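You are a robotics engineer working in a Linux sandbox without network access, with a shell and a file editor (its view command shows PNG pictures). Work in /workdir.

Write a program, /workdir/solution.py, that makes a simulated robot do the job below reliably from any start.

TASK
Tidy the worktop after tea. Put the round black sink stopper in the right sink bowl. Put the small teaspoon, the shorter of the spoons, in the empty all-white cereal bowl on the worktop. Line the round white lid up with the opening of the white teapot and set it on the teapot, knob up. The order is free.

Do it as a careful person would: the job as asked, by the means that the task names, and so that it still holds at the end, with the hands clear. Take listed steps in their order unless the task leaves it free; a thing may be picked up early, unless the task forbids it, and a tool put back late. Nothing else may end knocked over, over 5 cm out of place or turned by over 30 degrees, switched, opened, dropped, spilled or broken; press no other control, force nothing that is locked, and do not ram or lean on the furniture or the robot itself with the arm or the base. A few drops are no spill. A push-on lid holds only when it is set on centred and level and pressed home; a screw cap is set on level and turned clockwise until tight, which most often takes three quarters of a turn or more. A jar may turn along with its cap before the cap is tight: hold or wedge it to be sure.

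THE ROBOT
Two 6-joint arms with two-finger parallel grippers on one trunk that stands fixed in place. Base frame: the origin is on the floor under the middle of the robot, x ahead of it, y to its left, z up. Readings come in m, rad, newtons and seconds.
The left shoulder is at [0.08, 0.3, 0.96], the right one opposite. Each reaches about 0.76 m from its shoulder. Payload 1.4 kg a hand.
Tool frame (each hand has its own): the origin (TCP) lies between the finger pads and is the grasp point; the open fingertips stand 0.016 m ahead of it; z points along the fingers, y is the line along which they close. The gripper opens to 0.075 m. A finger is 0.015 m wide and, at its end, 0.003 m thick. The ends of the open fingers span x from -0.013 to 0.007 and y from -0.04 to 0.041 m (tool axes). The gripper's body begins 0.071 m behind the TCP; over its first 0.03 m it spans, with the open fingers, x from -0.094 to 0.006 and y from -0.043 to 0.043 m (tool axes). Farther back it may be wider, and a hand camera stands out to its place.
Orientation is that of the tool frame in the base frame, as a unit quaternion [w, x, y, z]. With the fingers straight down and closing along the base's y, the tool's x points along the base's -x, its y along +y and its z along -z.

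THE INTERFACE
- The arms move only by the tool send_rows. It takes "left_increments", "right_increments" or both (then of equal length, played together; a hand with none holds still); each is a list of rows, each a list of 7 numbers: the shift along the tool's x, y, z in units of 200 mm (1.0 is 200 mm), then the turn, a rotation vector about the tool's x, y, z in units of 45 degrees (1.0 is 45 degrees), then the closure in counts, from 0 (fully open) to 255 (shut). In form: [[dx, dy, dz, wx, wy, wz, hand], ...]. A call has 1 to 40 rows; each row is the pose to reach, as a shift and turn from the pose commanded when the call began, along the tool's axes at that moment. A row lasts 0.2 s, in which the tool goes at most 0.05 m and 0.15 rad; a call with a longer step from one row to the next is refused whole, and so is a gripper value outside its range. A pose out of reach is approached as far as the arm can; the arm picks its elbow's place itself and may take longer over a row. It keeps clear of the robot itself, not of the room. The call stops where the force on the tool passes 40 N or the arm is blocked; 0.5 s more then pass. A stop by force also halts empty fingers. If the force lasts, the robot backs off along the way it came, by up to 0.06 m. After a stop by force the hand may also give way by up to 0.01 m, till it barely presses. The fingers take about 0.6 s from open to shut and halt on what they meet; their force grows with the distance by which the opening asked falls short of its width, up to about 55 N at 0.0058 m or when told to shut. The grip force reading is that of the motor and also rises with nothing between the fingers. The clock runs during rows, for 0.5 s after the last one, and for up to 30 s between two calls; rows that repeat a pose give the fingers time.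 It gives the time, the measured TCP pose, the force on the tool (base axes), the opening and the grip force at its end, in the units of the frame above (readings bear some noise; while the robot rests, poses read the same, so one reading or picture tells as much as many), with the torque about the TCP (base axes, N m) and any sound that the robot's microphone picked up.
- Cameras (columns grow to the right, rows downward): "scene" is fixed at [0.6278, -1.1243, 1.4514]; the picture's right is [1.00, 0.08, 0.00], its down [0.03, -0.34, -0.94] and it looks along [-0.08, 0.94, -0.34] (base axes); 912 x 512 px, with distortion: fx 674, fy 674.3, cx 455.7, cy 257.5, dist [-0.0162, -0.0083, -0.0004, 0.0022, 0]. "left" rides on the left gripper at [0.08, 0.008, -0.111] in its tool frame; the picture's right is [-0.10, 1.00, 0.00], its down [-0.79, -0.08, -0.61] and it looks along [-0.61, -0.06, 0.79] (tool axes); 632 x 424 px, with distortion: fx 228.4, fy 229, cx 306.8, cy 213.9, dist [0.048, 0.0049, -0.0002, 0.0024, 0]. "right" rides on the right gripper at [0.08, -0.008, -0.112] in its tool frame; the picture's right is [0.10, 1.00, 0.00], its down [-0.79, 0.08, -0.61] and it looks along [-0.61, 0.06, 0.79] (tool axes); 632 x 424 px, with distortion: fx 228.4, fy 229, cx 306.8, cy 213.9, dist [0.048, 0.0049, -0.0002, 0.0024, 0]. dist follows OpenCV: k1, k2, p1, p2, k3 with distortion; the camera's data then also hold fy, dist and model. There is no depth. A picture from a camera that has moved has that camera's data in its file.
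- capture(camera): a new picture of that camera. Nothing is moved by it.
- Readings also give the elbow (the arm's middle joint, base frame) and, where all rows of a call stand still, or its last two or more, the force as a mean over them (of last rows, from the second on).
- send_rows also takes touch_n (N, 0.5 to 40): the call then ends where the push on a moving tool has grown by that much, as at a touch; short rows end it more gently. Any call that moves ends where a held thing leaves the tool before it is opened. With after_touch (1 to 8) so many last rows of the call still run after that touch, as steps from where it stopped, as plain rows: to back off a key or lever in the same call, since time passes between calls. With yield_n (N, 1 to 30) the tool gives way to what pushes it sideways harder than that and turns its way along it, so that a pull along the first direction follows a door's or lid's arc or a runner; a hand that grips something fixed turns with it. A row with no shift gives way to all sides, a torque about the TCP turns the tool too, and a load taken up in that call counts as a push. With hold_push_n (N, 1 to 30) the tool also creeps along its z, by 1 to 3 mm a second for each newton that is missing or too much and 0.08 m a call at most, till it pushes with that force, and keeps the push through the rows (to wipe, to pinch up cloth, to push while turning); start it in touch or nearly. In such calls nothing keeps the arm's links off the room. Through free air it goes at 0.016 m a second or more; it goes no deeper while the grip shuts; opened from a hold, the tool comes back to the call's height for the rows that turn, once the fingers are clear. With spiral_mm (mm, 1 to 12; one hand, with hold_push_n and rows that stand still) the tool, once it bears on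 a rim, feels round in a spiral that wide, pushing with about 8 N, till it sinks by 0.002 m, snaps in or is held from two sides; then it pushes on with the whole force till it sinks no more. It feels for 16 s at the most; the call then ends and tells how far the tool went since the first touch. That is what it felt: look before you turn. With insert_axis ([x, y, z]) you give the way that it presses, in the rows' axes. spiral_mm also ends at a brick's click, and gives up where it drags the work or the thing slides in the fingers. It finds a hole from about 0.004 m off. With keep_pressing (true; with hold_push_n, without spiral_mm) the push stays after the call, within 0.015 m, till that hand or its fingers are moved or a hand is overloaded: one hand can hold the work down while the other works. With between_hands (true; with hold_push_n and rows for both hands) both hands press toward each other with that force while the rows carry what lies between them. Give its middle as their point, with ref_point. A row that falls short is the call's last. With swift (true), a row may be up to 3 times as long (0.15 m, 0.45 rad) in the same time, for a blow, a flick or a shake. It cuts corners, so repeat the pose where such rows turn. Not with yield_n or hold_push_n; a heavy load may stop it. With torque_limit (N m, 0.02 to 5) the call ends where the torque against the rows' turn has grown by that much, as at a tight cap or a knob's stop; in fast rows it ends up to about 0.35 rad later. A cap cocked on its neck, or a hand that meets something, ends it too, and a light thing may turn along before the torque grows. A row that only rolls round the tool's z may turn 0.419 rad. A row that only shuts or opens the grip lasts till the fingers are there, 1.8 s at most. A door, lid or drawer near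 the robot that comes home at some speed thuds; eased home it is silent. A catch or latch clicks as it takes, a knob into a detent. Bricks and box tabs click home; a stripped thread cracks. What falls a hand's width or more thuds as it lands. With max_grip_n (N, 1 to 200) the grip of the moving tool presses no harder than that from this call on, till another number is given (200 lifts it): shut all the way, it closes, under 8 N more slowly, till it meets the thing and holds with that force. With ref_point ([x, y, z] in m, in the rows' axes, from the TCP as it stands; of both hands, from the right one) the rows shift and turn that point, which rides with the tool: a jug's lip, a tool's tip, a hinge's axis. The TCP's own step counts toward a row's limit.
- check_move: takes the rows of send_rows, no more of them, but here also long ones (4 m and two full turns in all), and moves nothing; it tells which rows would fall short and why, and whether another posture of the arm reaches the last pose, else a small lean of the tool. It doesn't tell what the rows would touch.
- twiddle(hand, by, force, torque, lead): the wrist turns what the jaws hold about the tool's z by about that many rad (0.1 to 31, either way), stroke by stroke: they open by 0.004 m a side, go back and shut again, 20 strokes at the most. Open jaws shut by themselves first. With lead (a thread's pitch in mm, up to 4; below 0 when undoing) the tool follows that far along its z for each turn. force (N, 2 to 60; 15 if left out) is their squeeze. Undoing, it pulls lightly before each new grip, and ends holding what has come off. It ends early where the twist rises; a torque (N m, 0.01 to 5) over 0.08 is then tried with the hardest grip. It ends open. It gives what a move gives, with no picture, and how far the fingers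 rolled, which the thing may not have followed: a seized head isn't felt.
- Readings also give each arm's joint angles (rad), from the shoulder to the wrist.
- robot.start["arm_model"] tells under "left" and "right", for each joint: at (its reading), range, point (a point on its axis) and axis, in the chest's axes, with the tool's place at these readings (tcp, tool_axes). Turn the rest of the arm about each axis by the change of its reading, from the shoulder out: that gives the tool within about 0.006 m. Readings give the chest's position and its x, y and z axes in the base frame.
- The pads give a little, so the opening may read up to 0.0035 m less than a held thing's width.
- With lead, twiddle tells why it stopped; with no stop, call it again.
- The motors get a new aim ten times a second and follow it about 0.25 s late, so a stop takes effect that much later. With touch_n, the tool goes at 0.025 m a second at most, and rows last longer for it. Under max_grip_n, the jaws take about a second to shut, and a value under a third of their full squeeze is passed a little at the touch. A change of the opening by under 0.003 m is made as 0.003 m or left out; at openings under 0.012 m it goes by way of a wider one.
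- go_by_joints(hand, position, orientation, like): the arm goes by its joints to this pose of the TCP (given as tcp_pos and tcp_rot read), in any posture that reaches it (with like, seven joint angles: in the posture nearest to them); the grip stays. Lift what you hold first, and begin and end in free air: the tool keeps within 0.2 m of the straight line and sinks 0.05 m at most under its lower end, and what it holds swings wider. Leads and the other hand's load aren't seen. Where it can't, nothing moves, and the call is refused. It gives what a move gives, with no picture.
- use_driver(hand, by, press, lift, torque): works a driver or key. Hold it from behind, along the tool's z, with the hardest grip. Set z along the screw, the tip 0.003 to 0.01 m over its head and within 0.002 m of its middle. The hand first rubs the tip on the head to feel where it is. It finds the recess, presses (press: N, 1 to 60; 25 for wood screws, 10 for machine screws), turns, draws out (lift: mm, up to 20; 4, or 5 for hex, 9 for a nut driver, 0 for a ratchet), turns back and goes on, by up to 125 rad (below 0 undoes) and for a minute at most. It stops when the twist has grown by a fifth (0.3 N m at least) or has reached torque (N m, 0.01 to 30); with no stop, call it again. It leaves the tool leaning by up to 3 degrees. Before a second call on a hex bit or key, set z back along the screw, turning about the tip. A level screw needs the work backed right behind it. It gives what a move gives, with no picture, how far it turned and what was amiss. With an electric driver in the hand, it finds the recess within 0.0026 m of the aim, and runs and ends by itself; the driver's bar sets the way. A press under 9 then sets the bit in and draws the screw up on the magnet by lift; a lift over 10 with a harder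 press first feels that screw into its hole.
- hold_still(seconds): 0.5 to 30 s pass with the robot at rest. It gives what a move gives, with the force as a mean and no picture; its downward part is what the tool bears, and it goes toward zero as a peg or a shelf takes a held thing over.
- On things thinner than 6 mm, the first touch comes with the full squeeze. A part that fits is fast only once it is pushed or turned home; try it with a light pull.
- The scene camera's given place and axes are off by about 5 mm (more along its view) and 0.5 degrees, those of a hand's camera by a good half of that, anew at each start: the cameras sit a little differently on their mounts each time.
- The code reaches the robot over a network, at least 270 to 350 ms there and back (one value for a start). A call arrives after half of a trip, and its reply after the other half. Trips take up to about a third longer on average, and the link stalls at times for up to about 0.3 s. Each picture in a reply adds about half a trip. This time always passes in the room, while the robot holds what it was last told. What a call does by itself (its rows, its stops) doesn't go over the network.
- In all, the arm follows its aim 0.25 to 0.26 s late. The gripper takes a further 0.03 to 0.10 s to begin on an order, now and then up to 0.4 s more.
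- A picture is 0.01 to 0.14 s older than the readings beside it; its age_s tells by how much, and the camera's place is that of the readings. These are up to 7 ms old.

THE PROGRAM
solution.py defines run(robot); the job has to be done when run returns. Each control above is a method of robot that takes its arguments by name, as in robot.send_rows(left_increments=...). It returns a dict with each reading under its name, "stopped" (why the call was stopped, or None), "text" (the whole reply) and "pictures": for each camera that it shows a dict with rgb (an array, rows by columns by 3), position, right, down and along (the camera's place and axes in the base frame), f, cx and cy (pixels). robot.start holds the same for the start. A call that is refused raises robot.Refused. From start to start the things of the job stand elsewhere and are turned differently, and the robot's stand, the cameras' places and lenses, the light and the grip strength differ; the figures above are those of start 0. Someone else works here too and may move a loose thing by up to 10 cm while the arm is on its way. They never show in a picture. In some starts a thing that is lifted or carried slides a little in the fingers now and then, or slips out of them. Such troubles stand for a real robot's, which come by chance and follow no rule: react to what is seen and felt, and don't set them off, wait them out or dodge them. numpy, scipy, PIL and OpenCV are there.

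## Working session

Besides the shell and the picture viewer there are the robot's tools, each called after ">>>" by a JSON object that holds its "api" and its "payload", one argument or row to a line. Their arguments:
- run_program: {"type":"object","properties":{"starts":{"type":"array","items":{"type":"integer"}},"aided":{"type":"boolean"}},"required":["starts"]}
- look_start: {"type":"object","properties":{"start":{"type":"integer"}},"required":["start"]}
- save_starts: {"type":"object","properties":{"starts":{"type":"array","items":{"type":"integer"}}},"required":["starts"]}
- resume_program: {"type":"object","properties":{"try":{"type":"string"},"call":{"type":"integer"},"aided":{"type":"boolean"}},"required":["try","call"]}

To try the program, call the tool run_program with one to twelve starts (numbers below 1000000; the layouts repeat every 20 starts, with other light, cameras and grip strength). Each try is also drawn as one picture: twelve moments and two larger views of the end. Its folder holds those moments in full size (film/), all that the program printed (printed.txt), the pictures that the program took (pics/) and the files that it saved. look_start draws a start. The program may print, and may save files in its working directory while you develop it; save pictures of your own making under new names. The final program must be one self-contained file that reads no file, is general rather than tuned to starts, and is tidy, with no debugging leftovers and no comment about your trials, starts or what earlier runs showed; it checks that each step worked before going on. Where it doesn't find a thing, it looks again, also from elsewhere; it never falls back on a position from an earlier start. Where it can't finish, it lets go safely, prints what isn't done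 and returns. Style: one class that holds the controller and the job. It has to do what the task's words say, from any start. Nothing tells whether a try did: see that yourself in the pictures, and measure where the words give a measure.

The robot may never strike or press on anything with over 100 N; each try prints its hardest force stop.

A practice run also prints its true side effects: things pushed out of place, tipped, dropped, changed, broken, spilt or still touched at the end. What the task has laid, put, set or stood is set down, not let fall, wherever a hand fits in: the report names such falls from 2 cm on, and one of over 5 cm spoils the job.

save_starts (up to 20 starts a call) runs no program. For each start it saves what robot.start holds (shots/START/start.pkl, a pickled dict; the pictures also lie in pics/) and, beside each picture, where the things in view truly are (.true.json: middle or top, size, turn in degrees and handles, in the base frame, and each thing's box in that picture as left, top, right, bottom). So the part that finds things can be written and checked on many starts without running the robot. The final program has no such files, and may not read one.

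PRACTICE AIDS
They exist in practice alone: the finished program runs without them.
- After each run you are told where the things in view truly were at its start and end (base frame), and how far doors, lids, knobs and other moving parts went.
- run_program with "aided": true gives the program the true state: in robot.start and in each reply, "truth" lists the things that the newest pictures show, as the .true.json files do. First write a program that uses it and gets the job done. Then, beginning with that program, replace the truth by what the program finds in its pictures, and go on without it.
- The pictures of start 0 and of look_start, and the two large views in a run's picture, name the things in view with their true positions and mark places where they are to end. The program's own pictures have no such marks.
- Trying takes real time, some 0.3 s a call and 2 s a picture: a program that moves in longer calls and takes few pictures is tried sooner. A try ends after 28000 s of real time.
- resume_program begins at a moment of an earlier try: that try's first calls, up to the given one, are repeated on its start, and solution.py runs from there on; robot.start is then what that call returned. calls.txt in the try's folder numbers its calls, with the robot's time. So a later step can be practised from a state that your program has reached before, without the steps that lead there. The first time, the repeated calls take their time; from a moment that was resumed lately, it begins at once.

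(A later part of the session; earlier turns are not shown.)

```bash
cd /workdir/dev; cat p3_marks.py; cat p4_room.py
```

```text
from p2_vision import *

# The teaspoon from its handle's end to its head's tip: distance from its middle, half width, height.
SPOON = np.array([[-.066, .003, .002], [-.055, .003, .002], [-.043, .003, .003], [-.03, .002, .004], [-.018, .002, .007],
                  [-.006, .002, .01], [.006, .002, .012], [.018, .002, .012],
                  [.03, .007, .01], [.039, .011, .009], [.048, .012, .009], [.057, .01, .009], [.065, .005, .009]])
YAWS = np.radians(np.arange(0, 360, 6))


def busyness(view):
    """From 0 on the smooth worktop to 1 on edges and glints."""
    shade = np.log(view.grey + 0.1)
    slope = cv2.GaussianBlur(np.hypot(cv2.Sobel(shade, -1, 1, 0), cv2.Sobel(shade, -1, 0, 1)), (0, 0), 0.8) ** 2
    return slope / (slope + 9 * np.median(slope) + 0.01)


def spoon_match(views, masks, places, rots):
    """How much busier the pictures are on the spoon than beside it and beyond its ends, at each of the given poses."""
    inner = np.stack([SPOON * [1, side, 1] for side in (-1, 0, 1)], 1)
    outer = np.stack([(SPOON + [0, gap, 0]) * [1, side, 1] for side, gap in ((-1, .012), (1, .012))], 1)
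    ends = np.array([[-.082, 0, .002], [-.09, 0, .002], [.082, 0, .009], [.09, 0, .009]])
    points = places[:, None] + np.vstack([inner.reshape(-1, 3), outer.reshape(-1, 3), ends]) @ rots.transpose(0, 2, 1)
    total, weight = 0, 0.5
    for view, mask in zip(views, masks):
        busy, seen = np.moveaxis(sample(np.dstack([busyness(view), mask]), project(view, points)), -1, 0)
        seen = seen * (0.4 / np.linalg.norm(places - view.pos, axis=1, keepdims=True)) ** 3
        total, weight = total + busy * seen, weight + seen
    busy, unseen = total / weight, 0.5 / weight
    on = busy[:, :39].reshape(-1, 13, 3).mean(-1) + 0.3 * unseen[:, :39].reshape(-1, 13, 3).mean(-1)
    beside = (busy + 0.3 * unseen)[:, 39:]
    ridge = on - beside[:, :26].reshape(-1, 13, 2).mean(-1)
    handle, head = ridge[:, :8].mean(-1), ridge[:, 8:].mean(-1)
    return (handle + head + np.minimum(handle, head)) / 3 - 0.2 * beside[:, 26:].mean(-1)


def detect_spoon(views, masks, places):
    """The teaspoon's best pose on the worktop, from candidate places about 8 mm apart."""
    def match(poses):
        return spoon_match(views, masks, np.c_[poses[:, :2], np.full(len(poses), TOP)], about(2, poses[:, 2]))

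    middles = places + 0.009 * UP
    busy = np.max([sample(cv2.dilate(busyness(view), np.ones((5, 5))) * mask, project(view, middles)) for view, mask in zip(views, masks)], 0)
    places = places[np.argsort(-busy)[:1200]]
    poses = np.c_[np.repeat(places[:, :2], len(YAWS) // 2, 0), np.tile(YAWS[::2], len(places))]
    scores = np.concatenate([match(part) for part in np.array_split(poses, len(poses) // 4000 + 1)])
    poses = poses[np.argsort(-scores)[:40]]
    for size in (1, 1, 0.5, 0.5, 0.25, 0.25):
        trials = poses[:, None] + size * grid(*[[-1, 0, 1]] * 3) * [0.004, 0.004, 0.08]
        scores = match(trials.reshape(-1, 3)).reshape(len(poses), -1)
        poses = trials[np.arange(len(poses)), scores.argmax(1)]
    x, y, yaw = poses[scores.max(1).argmax()]
    return Record(place=np.array([x, y, TOP]), rot=about(2, yaw), quality=scores.max())


def direction(name, fits):
    """How a thing is turned, give or take half a turn: by the stopper's fin, or by the teapot's spout and handle."""
    rots, scores = about(2, YAWS[:30]).transpose(0, 2, 1)[:, None], 0
    for fit in fits if name in ("stopper", "teapot") else []:
        view, place = fit.view, true_place(fit)
        if name == "stopper":
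            patch = grid(np.arange(-.014, .0141, .002), np.arange(-.006, .0061, .001), [.013]).reshape(15, 13, 3)
            shade = np.log(sample(view.grey, project(view, place + patch @ rots)) + 0.05)
            score = abs(np.diff(shade, axis=2).mean(1)).mean(1)
        else:
            line = np.array([[.085, 0, .05], [.1, 0, .07], [.11, 0, .085], [.12, 0, .1], [.095, 0, .09], [.115, 0, .065]])
            patch = np.vstack([line, line * [-1, 1, 1]])[:, None] + np.outer([0, -1, 1], [0, .028, 0])
            white = sample(view.white, project(view, place + patch @ rots))
            score = np.tanh((white[..., :1] - white[..., 1:]).min(-1) / 0.2).mean(1)
        scores = scores + score * unit(view.pos - place)[2] ** 3 / np.linalg.norm(view.pos - place) ** 2
    return about(2, YAWS[np.argmax(scores)])
from p3_marks import *

# Things as rings round upright axes: distance along the thing, height, radius of the ring and of its tube.
BODIES = {
    "stopper": np.array([[0, .009, .036, .008], [0, .008, .02, .008], [0, .008, 0, .008]]),
    "lid": np.array([[0, .008, .035, .008], [0, .011, .02, .011], [0, .012, 0, .012], [0, .032, 0, .009]]),
    "bowl": np.array([[0, height + .002, .98 * radius, .003] for radius, height in [(0, 0), (.013, 0), *PROFILES["bowl"][:-1]]]),
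    "teapot": np.array([[0, .058, .022, .05], [0, .092, .034, .028]] + [[side * reach, height, 0, size] for side in (-1, 1)
                       for reach, height, size in ((.085, .045, .025), (.105, .075, .022), (.122, .103, .014))]),
    "spoon": np.array([[a, height, 0, width + .002] for a, width, height in SPOON[::2]])}
# Where the fingers take each thing: how far along it, the height of the lowest fingertip corner, how far from the
# TCP, the opening to come with, the widths that show a good hold, and the tool's attitudes to try, in degrees.
GRIPS = {
    "stopper": Record(ahead=0, height=.003, depth=.016, opening=.024, widths=(.0007, .006), tilt=10,
                      attitudes=grid([-15, 0, 15, 165, 180, 195], np.arange(-15, 36, 10), [-12, 0, 12])),
    "spoon": Record(ahead=-.003, height=0, depth=.008, opening=.026, widths=(.0007, .008), tilt=15,
                    attitudes=grid([-12, 0, 12, 168, 180, 192], np.arange(-25, 56, 10), [-24, -12, 0, 12, 24])),
    "lid": Record(ahead=0, height=.026, depth=.006, opening=.05, widths=(.014, .022), tilt=82,
                  attitudes=grid(np.arange(0, 360, 10), [10, 25, 40, 55, 66, 74, 78, 82, 86], [0]))}
LID_SEAT = 0.11


def rings(name, place, rot):
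    """A thing's rings as middle, radius and tube radius."""
    body = BODIES[name]
    return np.c_[place + (body[:, :2] @ rot.T[::2]), body[:, 2:]]


def balls_of(name, place, rot):
    """A thing as balls: centre and radius."""
    around = np.vstack([circle(radius, height, 10 if radius else 1) + [ahead, 0, 0] for ahead, height, radius, _ in BODIES[name]])
    return np.c_[place + around @ rot.T, np.repeat(BODIES[name][:, 3], np.where(BODIES[name][:, 2] > 0, 10, 1))]


def hull(arm, joints, opening, load=None):
    """Balls that wrap the arm and what it holds: their centres for each set of joint angles, and their radii."""
    ends, rots = link_frames(arm, joints)
    rows = [(link, np.linspace(first, last, count)) for link, first, last, count in ARM_HULL]
    rows += [(link, (np.linspace(first, last, count) + [0, opening / 2, 0, 0]) * [1, side, 1, 1])
             for link, first, last, count in FINGER_HULL for side in (-1, 1)]
    rows += [(4, balls_of(load.name, load.place, load.rot))] if load else []
    centres = [ends[link][..., None, :] + balls[:, :3] @ np.swapaxes(rots[link], -1, -2) for link, balls in rows]
    return np.concatenate(centres, -2), np.concatenate([balls[:, 3] for _, balls in rows])


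def box_distance(points, low, high):
    beyond = np.maximum(low - points, points - high)
    return np.linalg.norm(np.maximum(beyond, 0), axis=-1) + np.minimum(beyond.max(-1), 0)


def room_distance(points, sink):
    """How far points are from the worktop, the sink's walls and floor, and the fixtures."""
    points = points - sink * [1, 1, 0]
    height = points[..., 2]
    inside = 0.1 - box_distance(points[..., :2], [-.086, -.085], [.09, .073]) - 0.24 * np.maximum(TOP - height, 0)
    basin = np.minimum(np.hypot(inside, np.maximum(height - TOP, 0)), height - SINK_FLOOR)
    distance = np.where(inside > 0, basin, box_distance(points, [FRONT_EDGE, -2, 0], [1, 2, TOP]))
    return np.min([distance] + [box_distance(points, low, high) for low, high in FIXTURES], 0)


def ring_distance(points, obstacles):
    distance = np.ones(points.shape[:-1])
    for x, y, z, radius, tube in obstacles:
        distance = np.minimum(distance, np.hypot(np.hypot(points[..., 0] - x, points[..., 1] - y) - radius, points[..., 2] - z) - tube)
    return distance


def grasps(name, thing):
    """Tool poses that take a thing, and how awkward each is."""
    grip = GRIPS[name]
    heading, tilt, lean = np.radians(grip.attitudes).T
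    rot = attitude(heading, tilt, lean)
    pos = np.array([grip.ahead, 0, 0]) - grip.depth * rot[..., 2]
    pos[:, 2] = grip.height - (rot[:, 2] @ grid([-.006, .006], [-.008, .008], [.016]).T).min(-1)
    skew = 0 if name == "lid" else abs(np.sin(heading))
    return Record(pos=thing.place + pos @ thing.rot.T, rot=thing.rot @ rot,
                  cost=skew + 4 * lean ** 2 + (12 if name == "lid" else 0.5) * (tilt - np.radians(grip.tilt)) ** 2)


def held(name, thing, pos, rot):
    """A thing's pose in the frame of a tool that takes it."""
    return Record(name=name, place=(thing.place - pos) @ rot, rot=rot.T @ thing.rot)


def sink_berths(sink):
    """Poses for the stopper on the flat floor of the sink, and the heights above them that the way down passes."""
    x, y, turn, tilt, lean = grid([-.085, -.07, -.055], [-.04, 0, .04], np.arange(0, 6.2, np.pi / 12), [0, -.13, -.26], [-.13, 0, .13]).T
    lift = 0.034 * np.hypot(tilt, lean)
    return Record(place=sink * [1, 1, 0] + np.c_[x, y, SINK_FLOOR + lift], rot=about(1, tilt) @ about(0, lean) @ about(2, turn),
                  cost=2 * np.hypot(tilt, lean) + 2 * abs(y) + 4 * abs(x + .085), heights=[0, .04])


def bowl_berths(bowl):
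    """Poses for the spoon with its head down in the bowl and its handle on the rim."""
    turn, slope, roll = grid(np.arange(0, 6.2, np.pi / 12), np.radians([20, 27, 33, 40]), np.radians([-30, -15, 0, 15, 30])).T
    rot = about(2, turn) @ about(1, slope) @ about(0, roll)
    rim = bowl - 0.072 * level(turn) + 0.072 * UP
    return Record(place=rim + rot[..., 0] * (0.138 * np.cos(slope) - 0.066)[:, None], rot=rot,
                  cost=4 * (slope - np.radians(33)) ** 2 + roll ** 2, heights=[0, .03, .07])


def teapot_berths(teapot):
    turn = np.radians(np.arange(0, 360, 4))
    return Record(place=np.tile(teapot + LID_SEAT * UP, (len(turn), 1)), rot=about(2, turn), cost=0 * turn, heights=[0, .02, .04])
```

```bash
cd /workdir/dev; cat p5_job.py
```

```text
from p4_room import *

STEEPNESS = {"stopper": 0.85, "spoon": 0.8, "lid": 0.65, "bowl": 0.6, "teapot": 0.3}


def around(place, span, step):
    steps = np.arange(-span, span + 1e-6, step)
    return place + grid(steps, steps, [0])


def agreed(fits):
    """The strongest group of sightings that lie close together."""
    places = np.array([true_place(fit) for fit in fits]).reshape(-1, 3)
    near = np.linalg.norm(places[:, None] - places, axis=-1) < 0.07
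    votes = near @ np.array([fit.worth for fit in fits]) ** 3
    return [fit for fit, close in zip(fits, near[votes.argmax()]) if close] if fits else []


def first_sightings(view):
    """What an uncalibrated picture seems to show."""
    fits, bodies, heights = [], [], TOP + np.array([-.025, 0, .025])
    for name in ("teapot", "bowl", "lid", "stopper", "sink"):
        x, y = ((.55, .8), (.1, .42)) if name == "sink" else ((.3, .84), (-.46, .45))
        fit = detect(name, view, open_part(view, bodies), grid(np.arange(*x, .01), np.arange(*y, .01), heights), .008, turn=.05)
        if fit and (name != "teapot" or fit.quality > 0.5):
            fit.key = name
            fits.append(fit)
            bodies += [solid(name, fit.place)] if name in PROFILES else []
    return fits


class Tidier:
    """The controller of the two arms, and the job."""

    def __init__(self, robot):
        self.robot, self.reading = robot, dict(robot.start)
        self.random = np.random.default_rng(0)
        self.sink, self.things = None, {}
        self.arms = [Record(name=name, base=np.array([.06, y, .96]), offsets=np.zeros(6), mount=np.zeros(6),
                            opening=OPEN, load=None, anchored=True, parked=False) for name, y in (("right", -.3), ("left", .3))]
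        for arm in self.arms:
            arm.aim = self.joints(arm)

    # Moving

    def read_pose(self, arm):
        w, x, y, z = self.reading[f"{arm.name}_tcp_rot"]
        return np.array(self.reading[f"{arm.name}_tcp_pos"]), Rotation.from_quat([x, y, z, w]).as_matrix()

    def joints(self, arm):
        return solve_joints(arm, *self.read_pose(arm)) + arm.offsets

    def pose(self, arm):
        return tool_pose(arm, self.joints(arm))

    def width(self, arm):
        return self.reading[f"{arm.name}_gripper_width"]

    def play(self, arm, path):
        """Send the arm through joint angles, one set to a row."""
        arm.parked = False
        for part in np.array_split(path - arm.offsets, (len(path) + 19) // 20):
            (pos, rot), (places, rots) = tool_pose(arm, arm.aim), tool_pose(arm, part)
            rows = np.c_[(places - pos) @ rot / 0.2, Rotation.from_matrix(rot.T @ rots).as_rotvec() / (np.pi / 4),
                         np.full(len(part), 255 * (1 - arm.opening / OPEN))]
            reply = self.robot.send_rows(**{f"{arm.name}_increments": rows.tolist()})
            self.reading.update(reply)
            arm.aim = part[-1]
            trouble = reply["stopped"] or next((key for key in reply if "out of reach" in key), None)
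            if trouble:
                arm.aim, arm.anchored = self.joints(arm) - arm.offsets, False
                raise RuntimeError(trouble)

    def anchor(self, arm):
        """After a move that ended early, make the commanded pose known again by commanding it outright."""
        pose = {"position": self.reading[f"{arm.name}_tcp_pos"], "orientation": self.reading[f"{arm.name}_tcp_rot"]}
        aim = self.joints(arm) - arm.offsets
        self.reading.update(self.robot.go_by_joints(hand=arm.name, like=self.reading[f"{arm.name}_joint angles"], **pose))
        arm.aim, arm.anchored = aim, True

    def follow(self, arm, stations, pace=1.0):
        """Go through joint angles by straight stretches, at an even pace."""
        stations = np.vstack([arm.aim + arm.offsets, stations])
        dense = np.vstack([np.linspace(first, last, 30) for first, last in zip(stations, stations[1:])])
        pos, rot = tool_pose(arm, dense)
        steps = np.max([np.linalg.norm(np.diff(pos, axis=0), axis=1) / 0.03, np.linalg.norm(np.diff(rot, axis=0), axis=(1, 2)) / 0.16,
                        abs(np.diff(dense, axis=0)).max(1) / 0.1], 0)
        effort = np.r_[0, np.cumsum(steps + 1e-9)]
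        marks = np.linspace(0, effort[-1], int(effort[-1] / pace) + 2)[1:]
        self.play(arm, np.transpose([np.interp(marks, effort, column) for column in dense.T]))

    def rise(self, arm, height, pace=0.4):
        """Go straight up or down, as far as the arm reaches."""
        pos, rot = self.pose(arm)
        stations = solve_joints(arm, pos + np.linspace(0, height, 12)[:, None] * UP, rot)
        self.follow(arm, stations[:1 + np.cumprod(slack(arm, stations[1:]) > -0.05).sum()], pace)

    def nudge(self, arm, joints):
        """One small step that makes up for how far the joints trail their command."""
        self.play(arm, (joints + np.clip(arm.aim + arm.offsets - self.joints(arm), -0.04, 0.04))[None])

    def settle(self, arm, pos, rot):
        """Bring the tool exactly to a pose close by, in free air."""
        goal = solve_joints(arm, pos, rot)
        for _ in range(8):
            left = self.pose(arm)[0] - pos
            if np.linalg.norm(left * [1, 1, 0.4]) < 0.0008:
                return
            now = self.joints(arm)
            self.nudge(arm, now + (goal - now) * min(1, 0.015 / np.linalg.norm(left), 0.06 / abs(goal - now).max()))

    def lower(self, arm, pos, rot):
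        """Creep straight down to a pose, stopping early on what is in the way. Gives the height that is left."""
        stalls = 0
        for _ in range(30):
            left = self.pose(arm)[0][2] - pos[2]
            if left < 0.0008 or stalls == 2:
                break
            step = min(left, 0.003 if left < 0.012 else 0.006)
            self.nudge(arm, solve_joints(arm, pos + (left - step) * UP, rot))
            stalls = stalls + 1 if left - (self.pose(arm)[0][2] - pos[2]) < 0.2 * step else 0
        return self.pose(arm)[0][2] - pos[2]

    def grip(self, arm, opening):
        arm.opening = opening
        self.play(arm, np.tile(arm.aim + arm.offsets, (2, 1)))

    # Planning

    def clearance(self, arm, joints, handled=None):
        """The gap between the arm and everything else. With a thing to be handled, the fingertips may come close."""
        centres, radii = hull(arm, joints, GRIPS[handled].opening) if handled else hull(arm, joints, arm.opening, arm.load)
        other = self.arms[arm is self.arms[0]]
        other_centres, other_radii = hull(other, self.joints(other), other.opening)
        obstacles = [np.c_[other_centres, 0 * other_radii, other_radii + 0.025][::4]]
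        obstacles += [rings(name, thing.place, thing.rot) for name, thing in self.things.items() if name != handled]
        room = room_distance(centres, self.sink)
        if handled:
            room += np.maximum(0.034 - np.linalg.norm(centres - tool_pose(arm, joints)[0][..., None, :], axis=-1), 0)
        room[..., 14:] = np.minimum(room, box_distance(centres, [-1, -1, 0], [.13, 1, 1.02]))[..., 14:]
        return (np.minimum(room, ring_distance(centres, np.vstack(obstacles))) - radii).min(-1)

    def freedom(self, arm, name, pos, rot, heights):
        """From 0 to 1, how freely the arm stands at each tool pose and straight above it; under 0 where it can't."""
        joints = solve_joints(arm, pos + np.array(heights)[:, None, None] * UP, rot)
        free = np.minimum((slack(arm, joints).min(0) - 0.02) / 0.15, 1)
        good = free > 0
        free[good] = np.minimum(free[good], (self.clearance(arm, joints[:, good], name).min(0) - 0.004) / 0.016)
        return np.where(free > 0, np.sqrt(abs(free)), -np.inf)

    def choose_berth(self, arm, load, berths):
        """The best tool pose for setting down a load, and its merit."""
        rot = berths.rot @ load.rot.T
        pos = berths.place - rot @ load.place
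        merit = 2 * self.freedom(arm, load.name, pos, rot, berths.heights) - berths.cost
        best = merit.argmax()
        return Record(pos=pos[best], rot=rot[best], merit=merit[best])

    def choose_grasp(self, name, berths):
        """The best arm and tool pose for taking a thing so that it can be set down at one of the berths, or None."""
        thing, options, best = self.things[name], [], None
        ways = grasps(name, thing)
        for arm in self.arms:
            detour = np.linalg.norm(solve_joints(arm, ways.pos, ways.rot) - self.joints(arm), axis=1)
            merit = 2 * self.freedom(arm, name, ways.pos, ways.rot, [0, .025, .05]) - ways.cost - 0.1 * detour
            options += [Record(arm=arm, pos=pos, rot=rot, merit=own) for pos, rot, own in zip(ways.pos, ways.rot, merit) if own > -np.inf]
        for option in sorted(options, key=lambda option: -option.merit):
            if best and option.merit + 1.9 < best.merit:
                break
            option.merit += self.choose_berth(option.arm, held(name, thing, option.pos, option.rot), berths).merit
            if option.merit > (best.merit if best else -np.inf):
                best = option
        return best

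    def route(self, arm, goal):
        """Stations of a way to the given joint angles that keeps clear of everything."""
        ends = np.array([arm.aim + arm.offsets, goal])
        tight = self.clearance(arm, ends) - 0.003
        for margin in (0.03, 0.018, 0.008):
            nodes = ends[0] + self.random.choice([0, 0, .3, .5, .7, 1, 1], (600, 1)) * (ends[1] - ends[0])
            nodes += self.random.normal(size=nodes.shape) * self.random.uniform(0.05, 0.45, (len(nodes), 1))
            raised = ends[:, None] - np.outer([.1, .2, .3, .45, .6], [0, 1, 0, 0, 0, 0])
            nodes = np.vstack([*raised, nodes])
            nodes = nodes[slack(arm, nodes) > 0]
            nodes = np.vstack([ends, nodes[self.clearance(arm, nodes) > margin][:120]])
            lengths = np.linalg.norm((nodes[:, None] - nodes) * [2, 2, 1.5, 1, .7, .5], axis=-1) + 0.1
            cleared = set()
            for _ in range(400):
                before, way = dijkstra(lengths, indices=1, return_predecessors=True)[1], [0]
                while before[way[-1]] >= 0:
                    way.append(before[way[-1]])
                if len(way) == 1:
                    break
                for i, j in set(zip(way, way[1:])) - cleared:
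                    path = np.linspace(nodes[i], nodes[j], int(lengths[i, j] / 0.04) + 2)
                    needed = np.minimum(margin, (tight + 0.05 * np.linalg.norm(path[:, None] - ends, axis=-1)).min(1))
                    if (self.clearance(arm, path) < needed).any():
                        lengths[i, j] = lengths[j, i] = np.inf
                        break
                    cleared.add((i, j))
                else:
                    return nodes[way[1:]]
        raise RuntimeError("there is no clear way for the arm")

    def travel(self, arm, goal):
        """Take the arm to the given joint angles, with the other arm out of the way."""
        other = self.arms[arm is self.arms[0]]
        if not other.parked:
            self.park(other)
        for station in self.route(arm, goal):
            self.follow(arm, station, 0.7 if arm.load else 1)

    def park(self, arm):
        for station in self.route(arm, mirrored(arm, PARKED) + arm.offsets):
            self.follow(arm, station)
        arm.parked = True

    # Looking

    def picture(self, arm):
        reply = self.robot.capture(camera=arm.name)
        self.reading.update(reply)
        arm.view = make_view(arm, reply["pictures"][arm.name], self.read_pose(arm), self.width(arm))
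        return arm.view

    def sight(self, view, name, place):
        """The mask of a picture in which a thing near a place may show: free of the gripper, its load and nearer things."""
        nearer = [solid(other, thing.place) for other, thing in self.things.items() if other != name and other in PROFILES
                  and (place is None or np.linalg.norm(thing.place - view.pos) < np.linalg.norm(place - view.pos))]
        load = view.arm.load
        if load:
            balls = balls_of(load.name, load.place, load.rot)
            nearer.append(view.tcp + (balls[:, None, :3] + balls[:, None, 3:] * np.r_[np.eye(3), -np.eye(3)]).reshape(-1, 3) @ view.tool.T)
        return open_part(view, nearer)

    def worktop(self, name):
        """The places on the worktop where a thing could be."""
        places = self.sink + grid(np.arange(FRONT_EDGE + .015, .17, .008), np.arange(-.74, .25, .008), [0])
        places = places[abs(room_distance(places + 0.03 * UP, self.sink) - 0.03) < 0.001]
        others = [rings(other, thing.place, thing.rot) for other, thing in self.things.items() if other not in (name, "spoon")]
        return places[ring_distance(places + 0.03 * UP, np.vstack(others + [np.empty((0, 5))])) > 0.025]

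    def survey(self):
        """Look round with both hands, find the sink and the things, and calibrate the arms on them."""
        for arm in self.arms:
            pos = self.pose(arm)[0]
            if pos[2] < 1:
                self.follow(arm, solve_joints(arm, np.array([pos[0] - 0.02, pos[1], 1]), attitude(0, 0.1)))
        views, sightings = [], []
        for swing in (0, 0.1, -0.1):
            for arm in self.arms:
                for joints in SURVEY + swing * np.array([1, 0, 0, 1, 1, 1]):
                    self.follow(arm, mirrored(arm, joints))
                    views.append(self.picture(arm))
                self.follow(arm, mirrored(arm, PARKED))
                arm.parked = True
                find_mount(arm, [view for view in views if view.arm is arm])
            for view in views[-2 * len(SURVEY):]:
                place_camera(view)
                sightings += first_sightings(view)
            groups = {}
            for name in ("sink", "teapot", "bowl", "lid", "stopper"):
                group = agreed([fit for fit in sightings if fit.key == name and all(
                    np.linalg.norm((fit.place - others[0].place)[:2]) > (0.13 if key == "sink" else 0.06) for key, others in groups.items())])
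                if len(group) > 1:
                    groups[name] = sorted(group, key=lambda fit: -fit.worth)
            if "sink" in groups and len(groups) > 3:
                break
        else:
            raise RuntimeError("the sink and the things on the worktop were not found")
        places = calibrate(self.arms, sum(groups.values(), []))
        for span, step in ((0.03, 0.006), (0.012, 0.004)):
            self.things = {name: Record(place=place, rot=UPRIGHT) for name, place in places.items() if name != "sink"}
            sightings = []
            for view in views:
                for name, place in places.items():
                    mask = self.sight(view, name, None if name == "sink" else place)
                    fit = detect("worktop" if name == "sink" else name, view, mask, around(place, span, step), step, turn=0.02)
                    if fit:
                        fit.key = name
                        sightings.append(fit)
            places.update(calibrate(self.arms, sightings))
        self.sink = places.pop("sink")
        for name, place in places.items():
            self.things[name] = Record(place=place, rot=direction(name, [fit for fit in sightings if fit.key == name]))
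        spoon = detect_spoon(views, [self.sight(view, "spoon", None) for view in views], self.worktop("spoon"))
        if spoon.quality > 0.25:
            self.things["spoon"] = spoon

    def viewpoint(self, arm, name, thing, near):
        """Joint angles, not far from the given ones, at which the hand's camera has a thing in full sight from close by."""
        joints = near + self.random.normal(size=(8000, 6)) * self.random.uniform(0.05, 0.6, (8000, 1)) * [.5, .7, .7, 1, 1, 1]
        joints = joints[slack(arm, joints) > 0.03]
        pos, rot = tool_pose(arm, joints)
        view = Record(**{**vars(arm.view), "opening": self.width(arm)})
        balls = balls_of(name, thing.place, thing.rot)
        outline = balls[:, :3] + (balls[:, 3:] + 0.006) * unit(balls[:, :3] - balls[:, :3].mean(0))
        mask = self.sight(view, name, view.pos)
        seen = sample(mask, project(view, view.tcp + (outline - pos[:, None]) @ rot @ view.tool.T)).mean(1)
        ray = pos + rot @ view.seat - thing.place - balls[:, 2].max() * UP + TOP * UP
        cost = (np.linalg.norm(joints - near, axis=1) + 5 * (1 - seen) + 10 * np.maximum(np.linalg.norm(ray, axis=1) - 0.2, 0)
                + 8 * np.maximum(STEEPNESS[name] - unit(ray)[:, 2], 0))
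        joints = joints[np.argsort(cost)[:1000]]
        return joints[np.argmax(self.clearance(arm, joints) > 0.03)]

    def spot(self, name, view, mask, places, step):
        """A thing's pose from one picture, or None."""
        if name == "spoon":
            spoon = detect_spoon([view], [mask], places)
            return spoon if spoon.quality > 0.3 else None
        fit = detect(name, view, mask, places, step)
        if fit and abs(fit.place[2] - TOP) < 0.015:
            ray = unit(fit.place - view.pos)
            return Record(place=fit.place + 0.5 * ray * ray[2] * (TOP - fit.place[2]), rot=direction(name, [fit]), quality=fit.quality)

    def look(self, arm, wanted):
        """Take a picture, place the wanted thing anew and note any other that has moved. Tells whether the wanted one shows."""
        view, seen = self.picture(arm), False
        for name in dict.fromkeys([*self.things, wanted]):
            thing = self.things.get(name)
            mask = self.sight(view, name, thing and thing.place)
            if name != wanted and (name == "spoon" or np.linalg.norm(thing.place - view.pos) > 0.45
                                   or sample(mask, project(view, solid(name, thing.place))).mean() < 0.8):
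                continue
            found = thing and self.spot(name, view, mask, around(thing.place, 0.02, 0.005), 0.005)
            if not found:
                found = self.spot(name, view, self.sight(view, name, None), self.worktop(name), 0.007)
                found = found if found and (name == "spoon" or found.quality > 0.55) else None
            if found and (name == wanted or np.linalg.norm(found.place - thing.place) > 0.02):
                self.things[name] = found
                seen = seen or name == wanted
        return seen

    def find(self, name, arm=None, near=None):
        """Look at a thing from close by. Where it isn't there, look for it from other places."""
        misses = 0 if name in self.things else 2
        for _ in range(12):
            thing = self.things[name] if misses < 2 else Record(place=self.random.choice(self.worktop(name)), rot=UPRIGHT)
            if arm is None or (misses and not arm.load):
                arm, near = self.arms[int(thing.place[1] > 0)], None
            start = mirrored(arm, self.random.choice(SURVEY)) if near is None or misses else near
            self.travel(arm, self.viewpoint(arm, name, thing, start))
            misses = 0 if self.look(arm, name) else misses + 1
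            if not misses and np.linalg.norm(self.things[name].place - thing.place) < 0.02:
                return
        raise RuntimeError(f"the {name} was not found")

    # Handling

    def holding(self, arm, name):
        low, high = GRIPS[name].widths
        return low < self.width(arm) < high

    def take(self, name, berths):
        """Pick a thing up so that it can be set down at one of the berths. Gives the arm that holds it."""
        grasp = self.choose_grasp(name, berths)
        for _ in range(4):
            if not grasp:
                raise RuntimeError(f"the {name} is out of reach")
            planned = grasp
            self.find(name, grasp.arm, solve_joints(grasp.arm, grasp.pos + 0.05 * UP, grasp.rot))
            grasp = self.choose_grasp(name, berths)
            if grasp and grasp.arm is planned.arm and np.linalg.norm(grasp.pos - planned.pos) < 0.03:
                break
        arm, pos, rot = grasp.arm, grasp.pos, grasp.rot
        self.grip(arm, GRIPS[name].opening)
        self.travel(arm, solve_joints(arm, pos + 0.04 * UP, rot))
        self.settle(arm, pos + 0.025 * UP, rot)
        if self.lower(arm, pos, rot) > 0.008:
            raise RuntimeError(f"the fingers met something above the {name}")
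        self.grip(arm, 0)
        if not self.holding(arm, name):
            raise RuntimeError(f"the fingers missed the {name}")
        arm.load = held(name, self.things.pop(name), *self.pose(arm))
        arm.load.place[1] = 0
        self.rise(arm, 0.05, 0.25)
        if not self.holding(arm, name):
            raise RuntimeError(f"the {name} slipped out of the fingers")
        return arm

    def berth(self, arm, berths):
        berth = self.choose_berth(arm, arm.load, berths)
        if berth.merit == -np.inf:
            raise RuntimeError(f"the place for the {arm.load.name} is out of reach")
        return berth

    def let_go(self, arm, height):
        """Open the fingers and draw the hand straight up."""
        load, (pos, rot) = arm.load, self.pose(arm)
        self.grip(arm, GRIPS[load.name].opening)
        arm.load = None
        self.rise(arm, height)
        self.grip(arm, OPEN)
        return Record(place=pos + rot @ load.place, rot=rot @ load.rot)

    def put(self, arm, berths):
        """Set the load down at the best of the berths. Gives its pose there."""
        berth = self.berth(arm, berths)
        self.travel(arm, solve_joints(arm, berth.pos + berths.heights[-1] * UP, berth.rot))
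        self.settle(arm, berth.pos + 0.02 * UP, berth.rot)
        self.lower(arm, berth.pos, berth.rot)
        return self.let_go(arm, berths.heights[-1])

    def aim_at(self, arm, name, berths_of):
        """With the load in hand, look at the thing that is to take it."""
        berth = self.berth(arm, berths_of(self.things[name].place))
        self.find(name, arm, solve_joints(arm, berth.pos + 0.07 * UP, berth.rot))

    # The job

    def stow_stopper(self):
        berths = sink_berths(self.sink)
        arm = self.take("stopper", berths)
        self.picture(arm)
        self.put(arm, berths)
        self.picture(arm)

    def stow_spoon(self):
        arm = self.take("spoon", bowl_berths(self.things["bowl"].place))
        self.aim_at(arm, "bowl", bowl_berths)
        self.put(arm, bowl_berths(self.things["bowl"].place))
        self.picture(arm)

    def fit_lid(self):
        arm = self.take("lid", teapot_berths(self.things["teapot"].place))
        self.aim_at(arm, "teapot", teapot_berths)
        berth = self.berth(arm, teapot_berths(self.things["teapot"].place))
        self.travel(arm, solve_joints(arm, berth.pos + 0.04 * UP, berth.rot))
        self.settle(arm, berth.pos + 0.025 * UP, berth.rot)
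        self.picture(arm)
        self.lower(arm, berth.pos - 0.002 * UP, berth.rot)
        self.picture(arm)
        self.let_go(arm, 0.04)
        self.picture(arm)

    def run(self):
        self.survey()
        for step in (self.stow_stopper, self.stow_spoon, self.fit_lid):
            step()
        for arm in self.arms:
            self.park(arm)


def run(robot):
    Tidier(robot).run()
```

```bash
cd /workdir/dev; cat devtail.py; cat data.py; cat x1.py; cat t17.py; cat t14.py; cat t9.py; cat ../runs/013_start3/printed.txt | cut -c1-200 | head -90
```

```text
import pickle, time, traceback, copy, sys
np.set_printoptions(suppress=True, precision=3, linewidth=200)
NM={'stopper':'sink stopper','lid':'teapot lid','bowl':'cereal bowl','teapot':'teapot','spoon':'teaspoon','sink':'right sink bowl'}
def callers(): return '/'.join(f.name for f in traceback.extract_stack() if f.name in vars(Tidier) and f.name not in('run','picture'))
class Spy:
    def __init__(s,r): s.r=r; s.start=r.start; s.Refused=r.Refused; s.n=0; s.pic=None; s.truth={}; s.calls=[]
    def __getattr__(s,k):
        def f(**a):
            o=getattr(s.r,k)(**a); s.n+=1
            if k=='capture': s.pic=o['pictures'][a['camera']]; s.last=o.get('truth')
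            for t in o.get('truth') or []:
                if 'centre' in t and t['name'] in NM.values():
                    old=s.truth.get(t['name']); s.truth[t['name']]=t
                    if old and k=='capture' and np.linalg.norm(np.subtract(old['centre'],t['centre']))>.004: print(f'      [{s.n}] TRUTH',t['name'],old['centre'],'->',t['centre'],t['yaw'],t['tilt'])
            s.calls.append((k,callers(),{x:y for x,y in o.items() if x not in('pictures','text','arm_model')}))
            if o.get('stopped') or any('reach' in x for x in o): print(f'      [{s.n}] STOP',o['stopped'],[(x,o[x]) for x in o if 'reach' in x])
            for x in o:
                if 'sound' in x or 'hear' in x: print(f'      [{s.n}] SOUND',x,o[x])
            return o
        return f
class Dev(Tidier):
    log=[]
    def say(s,*a): print(f'[{s.robot.n} {s.reading["clock"]:.0f}s]',*a,flush=True)
    def picture(s,arm):
        v=super().picture(arm)
        s.log.append(dict(cam=arm.name,pic=s.robot.pic,tag=callers(),n=s.robot.n,truth=s.robot.last,state={k:x for k,x in s.reading.items() if k not in('pictures','text','truth','arm_model')},
            offsets=arm.offsets.copy(),mount=arm.mount.copy(),things=copy.deepcopy(s.things),load=copy.deepcopy(arm.load),sink=s.sink))
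        return v
    def err(s,n):
        t=s.robot.truth.get(NM[n]); e=s.things[n]
        if not t: return f'{n} {e.place}'
        p=np.r_[t['centre'][:2],t['centre'][2]-t['size'][2]/2]+(.0044*level(np.radians(t['yaw'])) if n=='teapot' else 0)
        y=np.degrees(np.arctan2(e.rot[1,0],e.rot[0,0]))-t['yaw']-90*(n=='stopper'); m=360 if n=='spoon' else 180
        return f'{n} {e.place} e{((e.place-p)*1e3).round().astype(int)}'+(f' yaw{(y+m/2)%m-m/2:.0f}' if n in('spoon','stopper','teapot') else '')
    def survey(s):
        super().survey(); s.say('survey',s.sink,*[np.degrees(a.offsets).round(1) for a in s.arms]); print('   ',' | '.join(map(s.err,s.things)))
    def look(s,arm,w):
        r=super().look(arm,w); s.say('look',len(s.log)-1,arm.name,w,r,*((s.err(w),f'q{getattr(s.things[w],"quality",0):.2f} d{np.linalg.norm(s.things[w].place-arm.view.pos):.2f}') if r else ())); return r
    def settle(s,arm,pos,rot):
        n=s.robot.n; super().settle(arm,pos,rot); s.say('settle',s.robot.n-n,((s.pose(arm)[0]-pos)*1e3).round(1))
    def lower(s,arm,pos,rot):
        n=s.robot.n; r=super().lower(arm,pos,rot); s.say('lower',s.robot.n-n,((s.pose(arm)[0]-pos)*1e3).round(1),'push',((tool_pose(arm,arm.aim+arm.offsets)[0]-s.pose(arm)[0])*1e3).round(0),'F',s.reading[arm.name+'_contact_force']); return r
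    def grip(s,arm,o):
        super().grip(arm,o)
        if o==0: s.say('grip',s.width(arm),s.reading[arm.name+'_grasp_force'])
    def let_go(s,arm,*a):
        s.say('let go',s.width(arm)); return super().let_go(arm,*a)
def run(robot):
    J=Dev(Spy(robot)); t0=time.process_time()
    try: J.run()
    except Exception: traceback.print_exc(file=sys.stdout)
    J.say('end cpu',round(time.process_time()-t0),'pics',len(J.log)); pickle.dump(J.log,open('log.pkl','wb')); pickle.dump(J.robot.calls,open('calls.pkl','wb'))
import sys,pickle,glob,time; sys.path.insert(0,'/workdir/dev')
from p2_vision import *
np.set_printoptions(suppress=True,precision=3,linewidth=200)
NM={'stopper':'sink stopper','lid':'teapot lid','bowl':'cereal bowl','teapot':'teapot','spoon':'teaspoon','sink':'right sink bowl'}
def mkarms(): return {n:Record(name=n,base=np.array([.06,y,.96]),offsets=np.zeros(6),mount=np.zeros(6)) for n,y in(('right',-.3),('left',.3))}
def pose_of(e):
    s=e['state']; h=e['cam']; w,x,y,z=s[h+'_tcp_rot']; return np.array(s[h+'_tcp_pos']),Rotation.from_quat([x,y,z,w]).as_matrix()
def tplace(t):
    if t['name']=='right sink bowl': return np.r_[t['top'][:2],TOP]
    p=np.r_[t['centre'][:2],t['centre'][2]-t['size'][2]/2]
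    if abs(p[2]-TOP)<.0015: p[2]=TOP
    if t['name']=='teapot': p=p+.0044*level(np.radians(t['yaw']))
    return p
def load(run):
    L=pickle.load(open(f'/workdir/runs/{run}/log.pkl','rb')); arms=mkarms(); T={}
    V=[make_view(arms[e['cam']],e['pic'],pose_of(e),e['state'][e['cam']+'_gripper_width']) for e in L if e['cam']!='scene']
    for e in L:
        for t in e['truth'] or []:
            for k,n in NM.items():
                if t['name']==n and k not in T: T[k]=Record(place=tplace(t),yaw=np.radians(t['yaw']))
    return arms,V,T,L
RUNS=['009_start1']+[f'010_start{s}' for s in(0,3,6,9,12,16,17,19)]
def draw(v,fits,scale=1,mask=True):
    im=np.clip(v.rgb[...,::-1]*130,0,255).astype(np.uint8)
    if mask: im[open_part(v)<.5]//=2
    im=cv2.resize(im,None,fx=scale,fy=scale,interpolation=cv2.INTER_CUBIC if scale>1 else cv2.INTER_AREA)
    for f in fits:
        pl=true_place(f); rot=v.axes.T@f.axes@f.rot; e,a,found,seen=find_edges(f.name,v,v.grey*0+1,2,pl,rot); u=project(v,contour(f.name,v,pl,rot)[0]); ok=found&(abs(((u-e)*a).sum(1))<.8)
        for p,o in zip((u+.5)*scale-.5,ok): cv2.circle(im,(int(p[0]*16),int(p[1]*16)),14,(0,200,0) if o else (0,0,255),-1,cv2.LINE_AA,4)
    return im[::-1,::-1].copy()
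def sheet(ims,cols):
    H=max(i.shape[0] for i in ims); W=max(i.shape[1] for i in ims); ims=[cv2.copyMakeBorder(i,0,H-i.shape[0],0,W-i.shape[1],0) for i in ims]
    while len(ims)%cols: ims.append(ims[0]*0)
    cv2.imwrite('/workdir/dev/m.png',np.vstack([np.hstack(ims[i:i+cols]) for i in range(0,len(ims),cols)]))
def entry(run,i,L=None):
    L=L or pickle.load(open(f'/workdir/runs/{run}/log.pkl','rb')); e=L[i]; a=mkarms()[e['cam']]
    a.offsets=e.get('offsets',np.radians([0.3,0.8,-1.1,0.2,0.7,-4.6])); a.mount=e.get('mount',np.zeros(6)); a.load=e.get('load')
    v=make_view(a,e['pic'],pose_of(e),e['state'][e['cam']+'_gripper_width'])
    T={k:t for t in e['truth'] or [] for k,n in NM.items() if t['name']==n}
    return e,v,T
def tpot(t): return np.r_[t['centre'][:2],TOP]+.0044*level(np.radians(t['yaw']))
def crop(im,v,p,w,h,scale):
    u=(np.array(v.grey.shape[::-1])-project(v,p))*scale; return cv2.getRectSubPix(im,(int(w*scale),int(h*scale)),tuple(map(float,u)))

def exp(s):
    a=s.arms[0]; s.follow(a,solve_joints(a,np.array([.29,-.3,1.0]),attitude(0,.1)))
    def watch(tag,goal):
        out=[]
        for k in range(4):
            p,r=s.pose(a); out.append(f"{((p-goal[0])*1e3).round(1)}{(Rotation.from_matrix(r@goal[1].T).as_rotvec()*1e3).round().astype(int)}{np.round(s.reading['right_contact_force']).astype(int)}")
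            s.reading.update(s.robot.hold_still(seconds=.5))
        print(tag,*out)
    for pos,rot in((np.array([.45,-.2,1.1]),attitude(.3,.6)),(np.array([.72,-.05,1.16]),attitude(.5,1.43))):
        s.follow(a,solve_joints(a,pos,rot)); watch('go',(pos,rot))
        for k in range(5):
            pos=pos-.004*UP; s.nudge(a,solve_joints(a,pos,rot)); watch('down',(pos,rot))
        for k in range(3):
            pos=pos+[.002,0,0]; s.nudge(a,solve_joints(a,pos,rot)); watch('fwd',(pos,rot))
    t=s.reading['clock']; s.anchor(a); watch(f'anchor {s.reading["clock"]-t:.1f}',(pos,rot)); s.grip(a,.05); watch('grip',(pos,rot))
    p=s.robot.capture(camera='right')['pictures']['right']; print({k:v for k,v in p.items() if k!='rgb'})
Dev.run=exp
from data import *
import p2_vision as P2
from p5_job import *
D=[]
for run,I in(('012_start3',[15,16]),('006_start0',[8,10,12,28,36])):
  for i in I:
    e,v,T=entry(run,i); m=open_part(v)
    if run[:3]=='006': find_mount(v.arm,[v]); place_camera(v)
    p0=v.tcp+.006*v.tool[:,2]-.033*UP; s=np.arange(-.012,.0121,.002); rot=UPRIGHT
    if e.get('load'): p0=v.tcp+v.tool@e['load'].place; rot=v.tool@e['load'].rot
    P=p0+grid(s,s,s); f=refine('underside',v,m,P[contrast('underside',v,m,.0015,P,rot)[0].mean(-1).argmax()],rot,reach=4,turn=.1); D.append((v,m,f,T))
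for it in range(4):
    E=[find_edges('underside',v,m,2.5,f.place,f.rot) for v,m,f,T in D]
    def res(x):
        A=ARCS['underside']; A[:2,0]=x[0]; A[2:,1]=x[1]; A[0,2]=-x[2]; A[1,2]=x[2]; o=[]
        for (v,m,f,T),(ed,ac,fo,se),c in zip(D,E,x[3:].reshape(-1,6)):
            o.append(((project(v,contour('underside',v,f.place+c[:3],Rotation.from_rotvec(c[3:]).as_matrix()@f.rot)[0])-ed)*ac).sum(1)[fo]); o.append(c[5:]*100)
        return np.concatenate(o)
    r=least_squares(res,np.r_[ARCS['underside'][0,0],ARCS['underside'][2,1],ARCS['underside'][1,2],np.zeros(6*len(D))],loss='cauchy',f_scale=.5,x_scale=.001); res(r.x); print(r.x[:3]*1e3,np.median(abs(r.fun)))
    D=[(v,m,refine('underside',v,m,f.place,f.rot,reach=3,turn=.1),T) for v,m,f,T in D]
ims=[]
for v,m,f,T in D:
    t=T['lid']; print(f'q{f.quality:.2f}',f.rot[:,2],t['tilt'],(f.place-v.tcp)@v.tool,((f.place+.02*f.rot[:,2]-t['centre'])*1e3).round(1))
    ims.append(crop(draw(v,[f],2.4,False),v,f.place+.005*UP,210,110,2.4))
v,m,f,T=D[3]; s=np.arange(-.012,.0121,.002); P=tpot(T['teapot'])+grid(s,s,s)
g=refine('rim',v,m,P[contrast('rim',v,m,.0015,P)[0].mean(-1).argmax()],reach=3,turn=.02); print(g.quality,g.place-tpot(T['teapot']),g.rot[:,2])
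ims.append(crop(draw(v,[g],2.4,False),v,g.place+.115*UP,210,110,2.4))
sheet(ims,3)
from t13 import *
from p5_job import *
class Fake:
    def __init__(s):
        s.start={}
        for n,y in(('right',-.3),('left',.3)):
            a=Record(name=n,base=np.array([.06,y,.96])); p,r=tool_pose(a,mirrored(a,PARKED)); x,y,z,w=Rotation.from_matrix(r).as_quat()
            s.start.update({n+'_tcp_pos':p,n+'_tcp_rot':[w,x,y,z],n+'_gripper_width':.075})
def world(s):
    T=layout(s); J=Tidier(Fake()); J.sink=np.array([T['mug'][0]+.145,T['mug'][1]+.795,TOP]); J.things={k:T[k] for k in('stopper','spoon','lid','bowl','teapot')}; return J
def att(r):
    z=r[:,2]; y=r[:,1]; lean=np.degrees(np.arcsin(y[2])); head=np.degrees(np.arctan2(-y[0],y[1])); f=level(np.radians(head)); return f'h{head:.0f} t{np.degrees(np.arctan2(z@f,-z[2])):.0f} l{lean:.0f}'
def plan(J,verbose=True):
    out=[]
    for n,b in(('stopper',lambda:sink_berths(J.sink)),('spoon',lambda:bowl_berths(J.things['bowl'].place)),('lid',lambda:teapot_berths(J.things['teapot'].place))):
        t0=time.time(); g=J.choose_grasp(n,b()); th=J.things.pop(n)
        if g:
            p=J.choose_berth(g.arm,held(n,th,g.pos,g.rot),b()); out.append(f'{n[:3]} {g.arm.name[0]} {g.merit:.1f} [{att(g.rot)} > {att(p.rot)}] {time.time()-t0:.0f}s')
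        else: out.append(f'{n[:3]} NONE {time.time()-t0:.0f}s')
    return out
if __name__=='__main__':
    for s in range(20): print(s,' | '.join(plan(world(s))),flush=True)
from t7 import *
import os
def getfirst(run):
    fn=f'/workdir/dev/cache_{run}.pkl'
    if os.path.exists(fn): return pickle.load(open(fn,'rb'))
    arms,V,T,L=load(run); F=first(arms,V); pickle.dump((arms,V,T,F),open(fn,'wb')); return arms,V,T,F
def agreed(fits,within):
    if not fits: return []
    P=np.array([true_place(f) for f in fits]); near=np.linalg.norm(P[:,None]-P,axis=-1)<within
    votes=near@np.array([f.worth for f in fits])**3
    return [f for f,n in zip(fits,near[votes.argmax()]) if n]
def around(place,span,step):
    s=np.arange(-span,span+1e-6,step); return place+grid(s,s,[0])
def survey(arms,V,F,verbose=None):
    S=[];taken=[]
    for n in ('sink',)+TH:
        g=agreed([f for f in F if f.key==n and all(np.linalg.norm((true_place(f)-p)[:2])>r for p,r in taken)],.07)
        if g:
            S+=g; taken.append((np.median([true_place(f) for f in g],0),.15 if n=='sink' else .08))
    A=list(arms.values())
    P=calibrate(A,S)
    if verbose: verbose(P,S)
    for span,w in((.03,.006),(.012,.004)):
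        S=[]
        for v in V:
            for n,p in P.items():
                near=[solid(m,q) for m,q in P.items() if m not in(n,'sink') and (n=='sink' or np.linalg.norm(q-v.pos)<np.linalg.norm(p-v.pos))]
                f=detect('worktop' if n=='sink' else n,v,open_part(v,near),around(p,span,w),w,turn=.02)
                if f: f.key=n; S.append(f)
        P=calibrate(A,S)
        if verbose: verbose(P,S)
    return P,S
if __name__=='__main__':
  for run in sys.argv[1:] or RUNS:
    arms,V,T,F=getfirst(run); t0=time.time(); print(run)
    def vb(P,S):
        print('  ',len(S),' '.join(f'{n[:3]}({(p-T[n].place)[0]*1e3:.0f},{(p-T[n].place)[1]*1e3:.0f})' for n,p in P.items()),f'{time.time()-t0:.0f}s')
    P,S=survey(arms,V,F,vb)
    print('    ',*[np.degrees(a.offsets).round(1) for a in arms.values()], 'res mm',np.sort([np.linalg.norm(true_place(f)-P[f.key])*1e3 for f in S if f.key!='sink']).round().astype(int)[::3])
    pickle.dump((arms,V,T,P,S),open(f'/workdir/dev/cal_{run}.pkl','wb'))
go [-2.9 -1.7  0.6][-1  5 -8][0 0 1] [-2.9 -1.6  0.6][-1  5 -8][-1 -1 -1] [-2.9 -1.6  0.6][-1  5 -8][-3  0 -1] [-2.9 -1.6  0.6][-1  5 -8][-2  0 -1]
down [ 2.  -0.4  4.5][  1 -10   0][-1  1  0] [ 1.9 -0.4  4.5][  1 -10   0][-2  0  1] [ 1.9 -0.4  4.4][  1 -10   0][-1  0  0] [ 2.  -0.4  4.4][  1 -10   0][-1  0  1]
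down [ 2.2  0.2 -8.1][-5 12  2][4 0 4] [ 2.1  0.3 -8.2][-7 14  1][4 0 3] [ 2.1  0.3 -8.2][-5 15  2][3 0 2] [ 2.1  0.3 -8.2][-5 15  2][3 2 2]
down [0.5 0.  0. ][ 0 -2  0][3 0 3] [ 0.5  0.  -0.1][ 1 -2  3][4 0 3] [ 0.5  0.  -0. ][ 1 -2  3][4 0 2] [ 0.4 -0.  -0. ][ 1 -2  3][4 0 1]
down [-1.1  0.4  0.3][-3  2  2][4 1 4] [-1.2  0.5  0.2][-3  2  2][4 0 4] [-1.2  0.5  0.2][-3  2  2][4 0 2] [-1.3  0.5  0.2][-3  2  2][4 0 2]
down [ 0.   0.4 -0.1][-1  2  2][3 1 2] [ 0.   0.4 -0.1][-1  2  2][3 1 2] [ 0.   0.4 -0.1][-1  2  2][3 1 2] [ 0.   0.4 -0.1][-1  2  2][4 1 3]
fwd [-0.4  0.2  0.8][ 2 -4  1][5 2 5] [-0.5  0.1  0.5][ 2 -4  1][3 2 3] [-0.5  0.1  0.5][ 2 -4  1][3 1 2] [-0.5  0.   0.5][ 2 -4  1][3 2 2]
fwd [-2.4  0.4  0.3][ 0 -4  0][-3 -1 -2] [-2.4  0.5  0.4][ 0 -4  0][-3  0 -2] [-2.4  0.5  0.5][ 0 -4  0][-2 -1 -2] [-2.3  0.5  0.5][ 0 -4  0][-2  0 -2]
fwd [1.9 0.8 3.7][  2 -10  -2][-5 -1 -5] [1.9 0.8 3.8][  2 -10  -2][-4  0 -3] [2.  0.8 3.8][  2 -10  -2][-4  0 -3] [2.  0.8 3.8][  2 -10  -2][-3  0 -3]
go [-14.7  -5.1 -10.9][-7  5 -7][ 3  0 -1] [-14.4  -5.1 -12.8][-8 10 -7][ 0 -1  0] [-14.5  -5.  -12.7][-8 10 -7][0 1 0] [-14.4  -5.  -12.7][-8  9 -7][0 0 1]
down [-11.5  -4.  -19.9][-8 22 -1][ 0  1 -1] [-11.6  -3.5 -20. ][-8 22  2][-3 -1  0] [-11.6  -3.5 -19.8][-8 22 -1][-2  0 -2] [-11.6  -3.5 -19.7][-8 22 -1][-2 -1 -2]
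down [-11.6  -3.3 -19. ][-10  32   5][-1 -1  0] [-11.5  -3.6 -20.3][-11  38   5][0 1 0] [-11.5  -3.6 -20.4][-11  38   5][0 0 0] [-11.4  -3.6 -20.6][-11  36   5][0 1 0]
down [ -7.7  -1.7 -25.6][-11  35   5][-8 -3 -3] [ -7.8  -2.  -23.5][-11  32   3][-4 -3 -2] [ -7.8  -2.  -23.3][-10  31   4][-4 -1 -2] [ -7.8  -2.  -23.2][-10  31   4][-5 -2 -2]
down [ -8.   -2.4 -14.3][-8 24 -1][-2  0  0] [ -8.   -2.4 -14.1][-8 22 -1][-2  0  1] [ -8.   -2.4 -14.2][-8 22 -1][-2 -1 -1] [ -8.   -2.3 -14.2][-8 24 -1][-2 -1  1]
down [ -6.4  -2.6 -14. ][-10  29  -1][-3  1  0] [ -6.3  -2.7 -14. ][-10  29  -1][-2  0  2] [ -6.3  -2.7 -14.1][-8 29 -3][-1 -1  1] [ -6.2  -2.7 -14.2][-8 29 -3][-2  0  0]
fwd [ -7.8  -2.9 -13.3][-7 24 -3][-2 -1  0] [ -7.8  -3.  -13.2][-7 24 -3][-2  0  1] [ -7.8  -3.  -13.3][-7 24 -3][-3 -1  0] [ -7.8  -2.9 -13.3][-7 24 -3][-2 -2  1]
fwd [ -8.4  -1.3 -21.9][-11  38   5][-5 -1  0] [ -8.7  -1.9 -17.7][-9 28  4][1 0 0] [ -8.6  -1.9 -17.9][-7 27  6][1 0 0] [ -8.6  -1.9 -18. ][-9 29  5][1 1 2]
fwd [ -9.1  -2.2 -28.7][-16  50   3][ 0  0 -2] [ -8.8  -2.1 -32.9][-18  58   3][ 1  1 -1] [ -8.7  -2.1 -32.9][-18  58   3][ 0  1 -2] [ -8.7  -2.2 -33. ][-18  58   3][ 1  1 -1]
anchor 1.0 [ -9.4  -2.3 -20.6][-9 29  5][1 0 0] [ -9.4  -2.  -26.9][-13  43   4][-4 -1 -1] [ -9.4  -2.  -26.9][-13  43   4][-4 -2 -2] [ -9.4  -2.  -26.8][-13  43   4][-4 -1 -1]
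grip [ -9.5  -2.1 -26.1][-11  43   3][-1  1  1] [ -9.5  -2.1 -26.2][-11  43   3][-1  0  2] [ -9.5  -2.2 -26.3][-14  46   2][-1  0  0] [ -9.5  -2.2 -26.4][-14  46   2][-1  1  0]
{'position': array([ 0.612, -0.118,  1.057]), 'right': array([-0.496,  0.864, -0.084]), 'down': array([-0.431, -0.161,  0.888]), 'along': array([0.754, 0.477, 0.452]), 'f': 228.4, 'cx': 306.8, 'cy': 2
[102 133s] end cpu 0 pics 0
```

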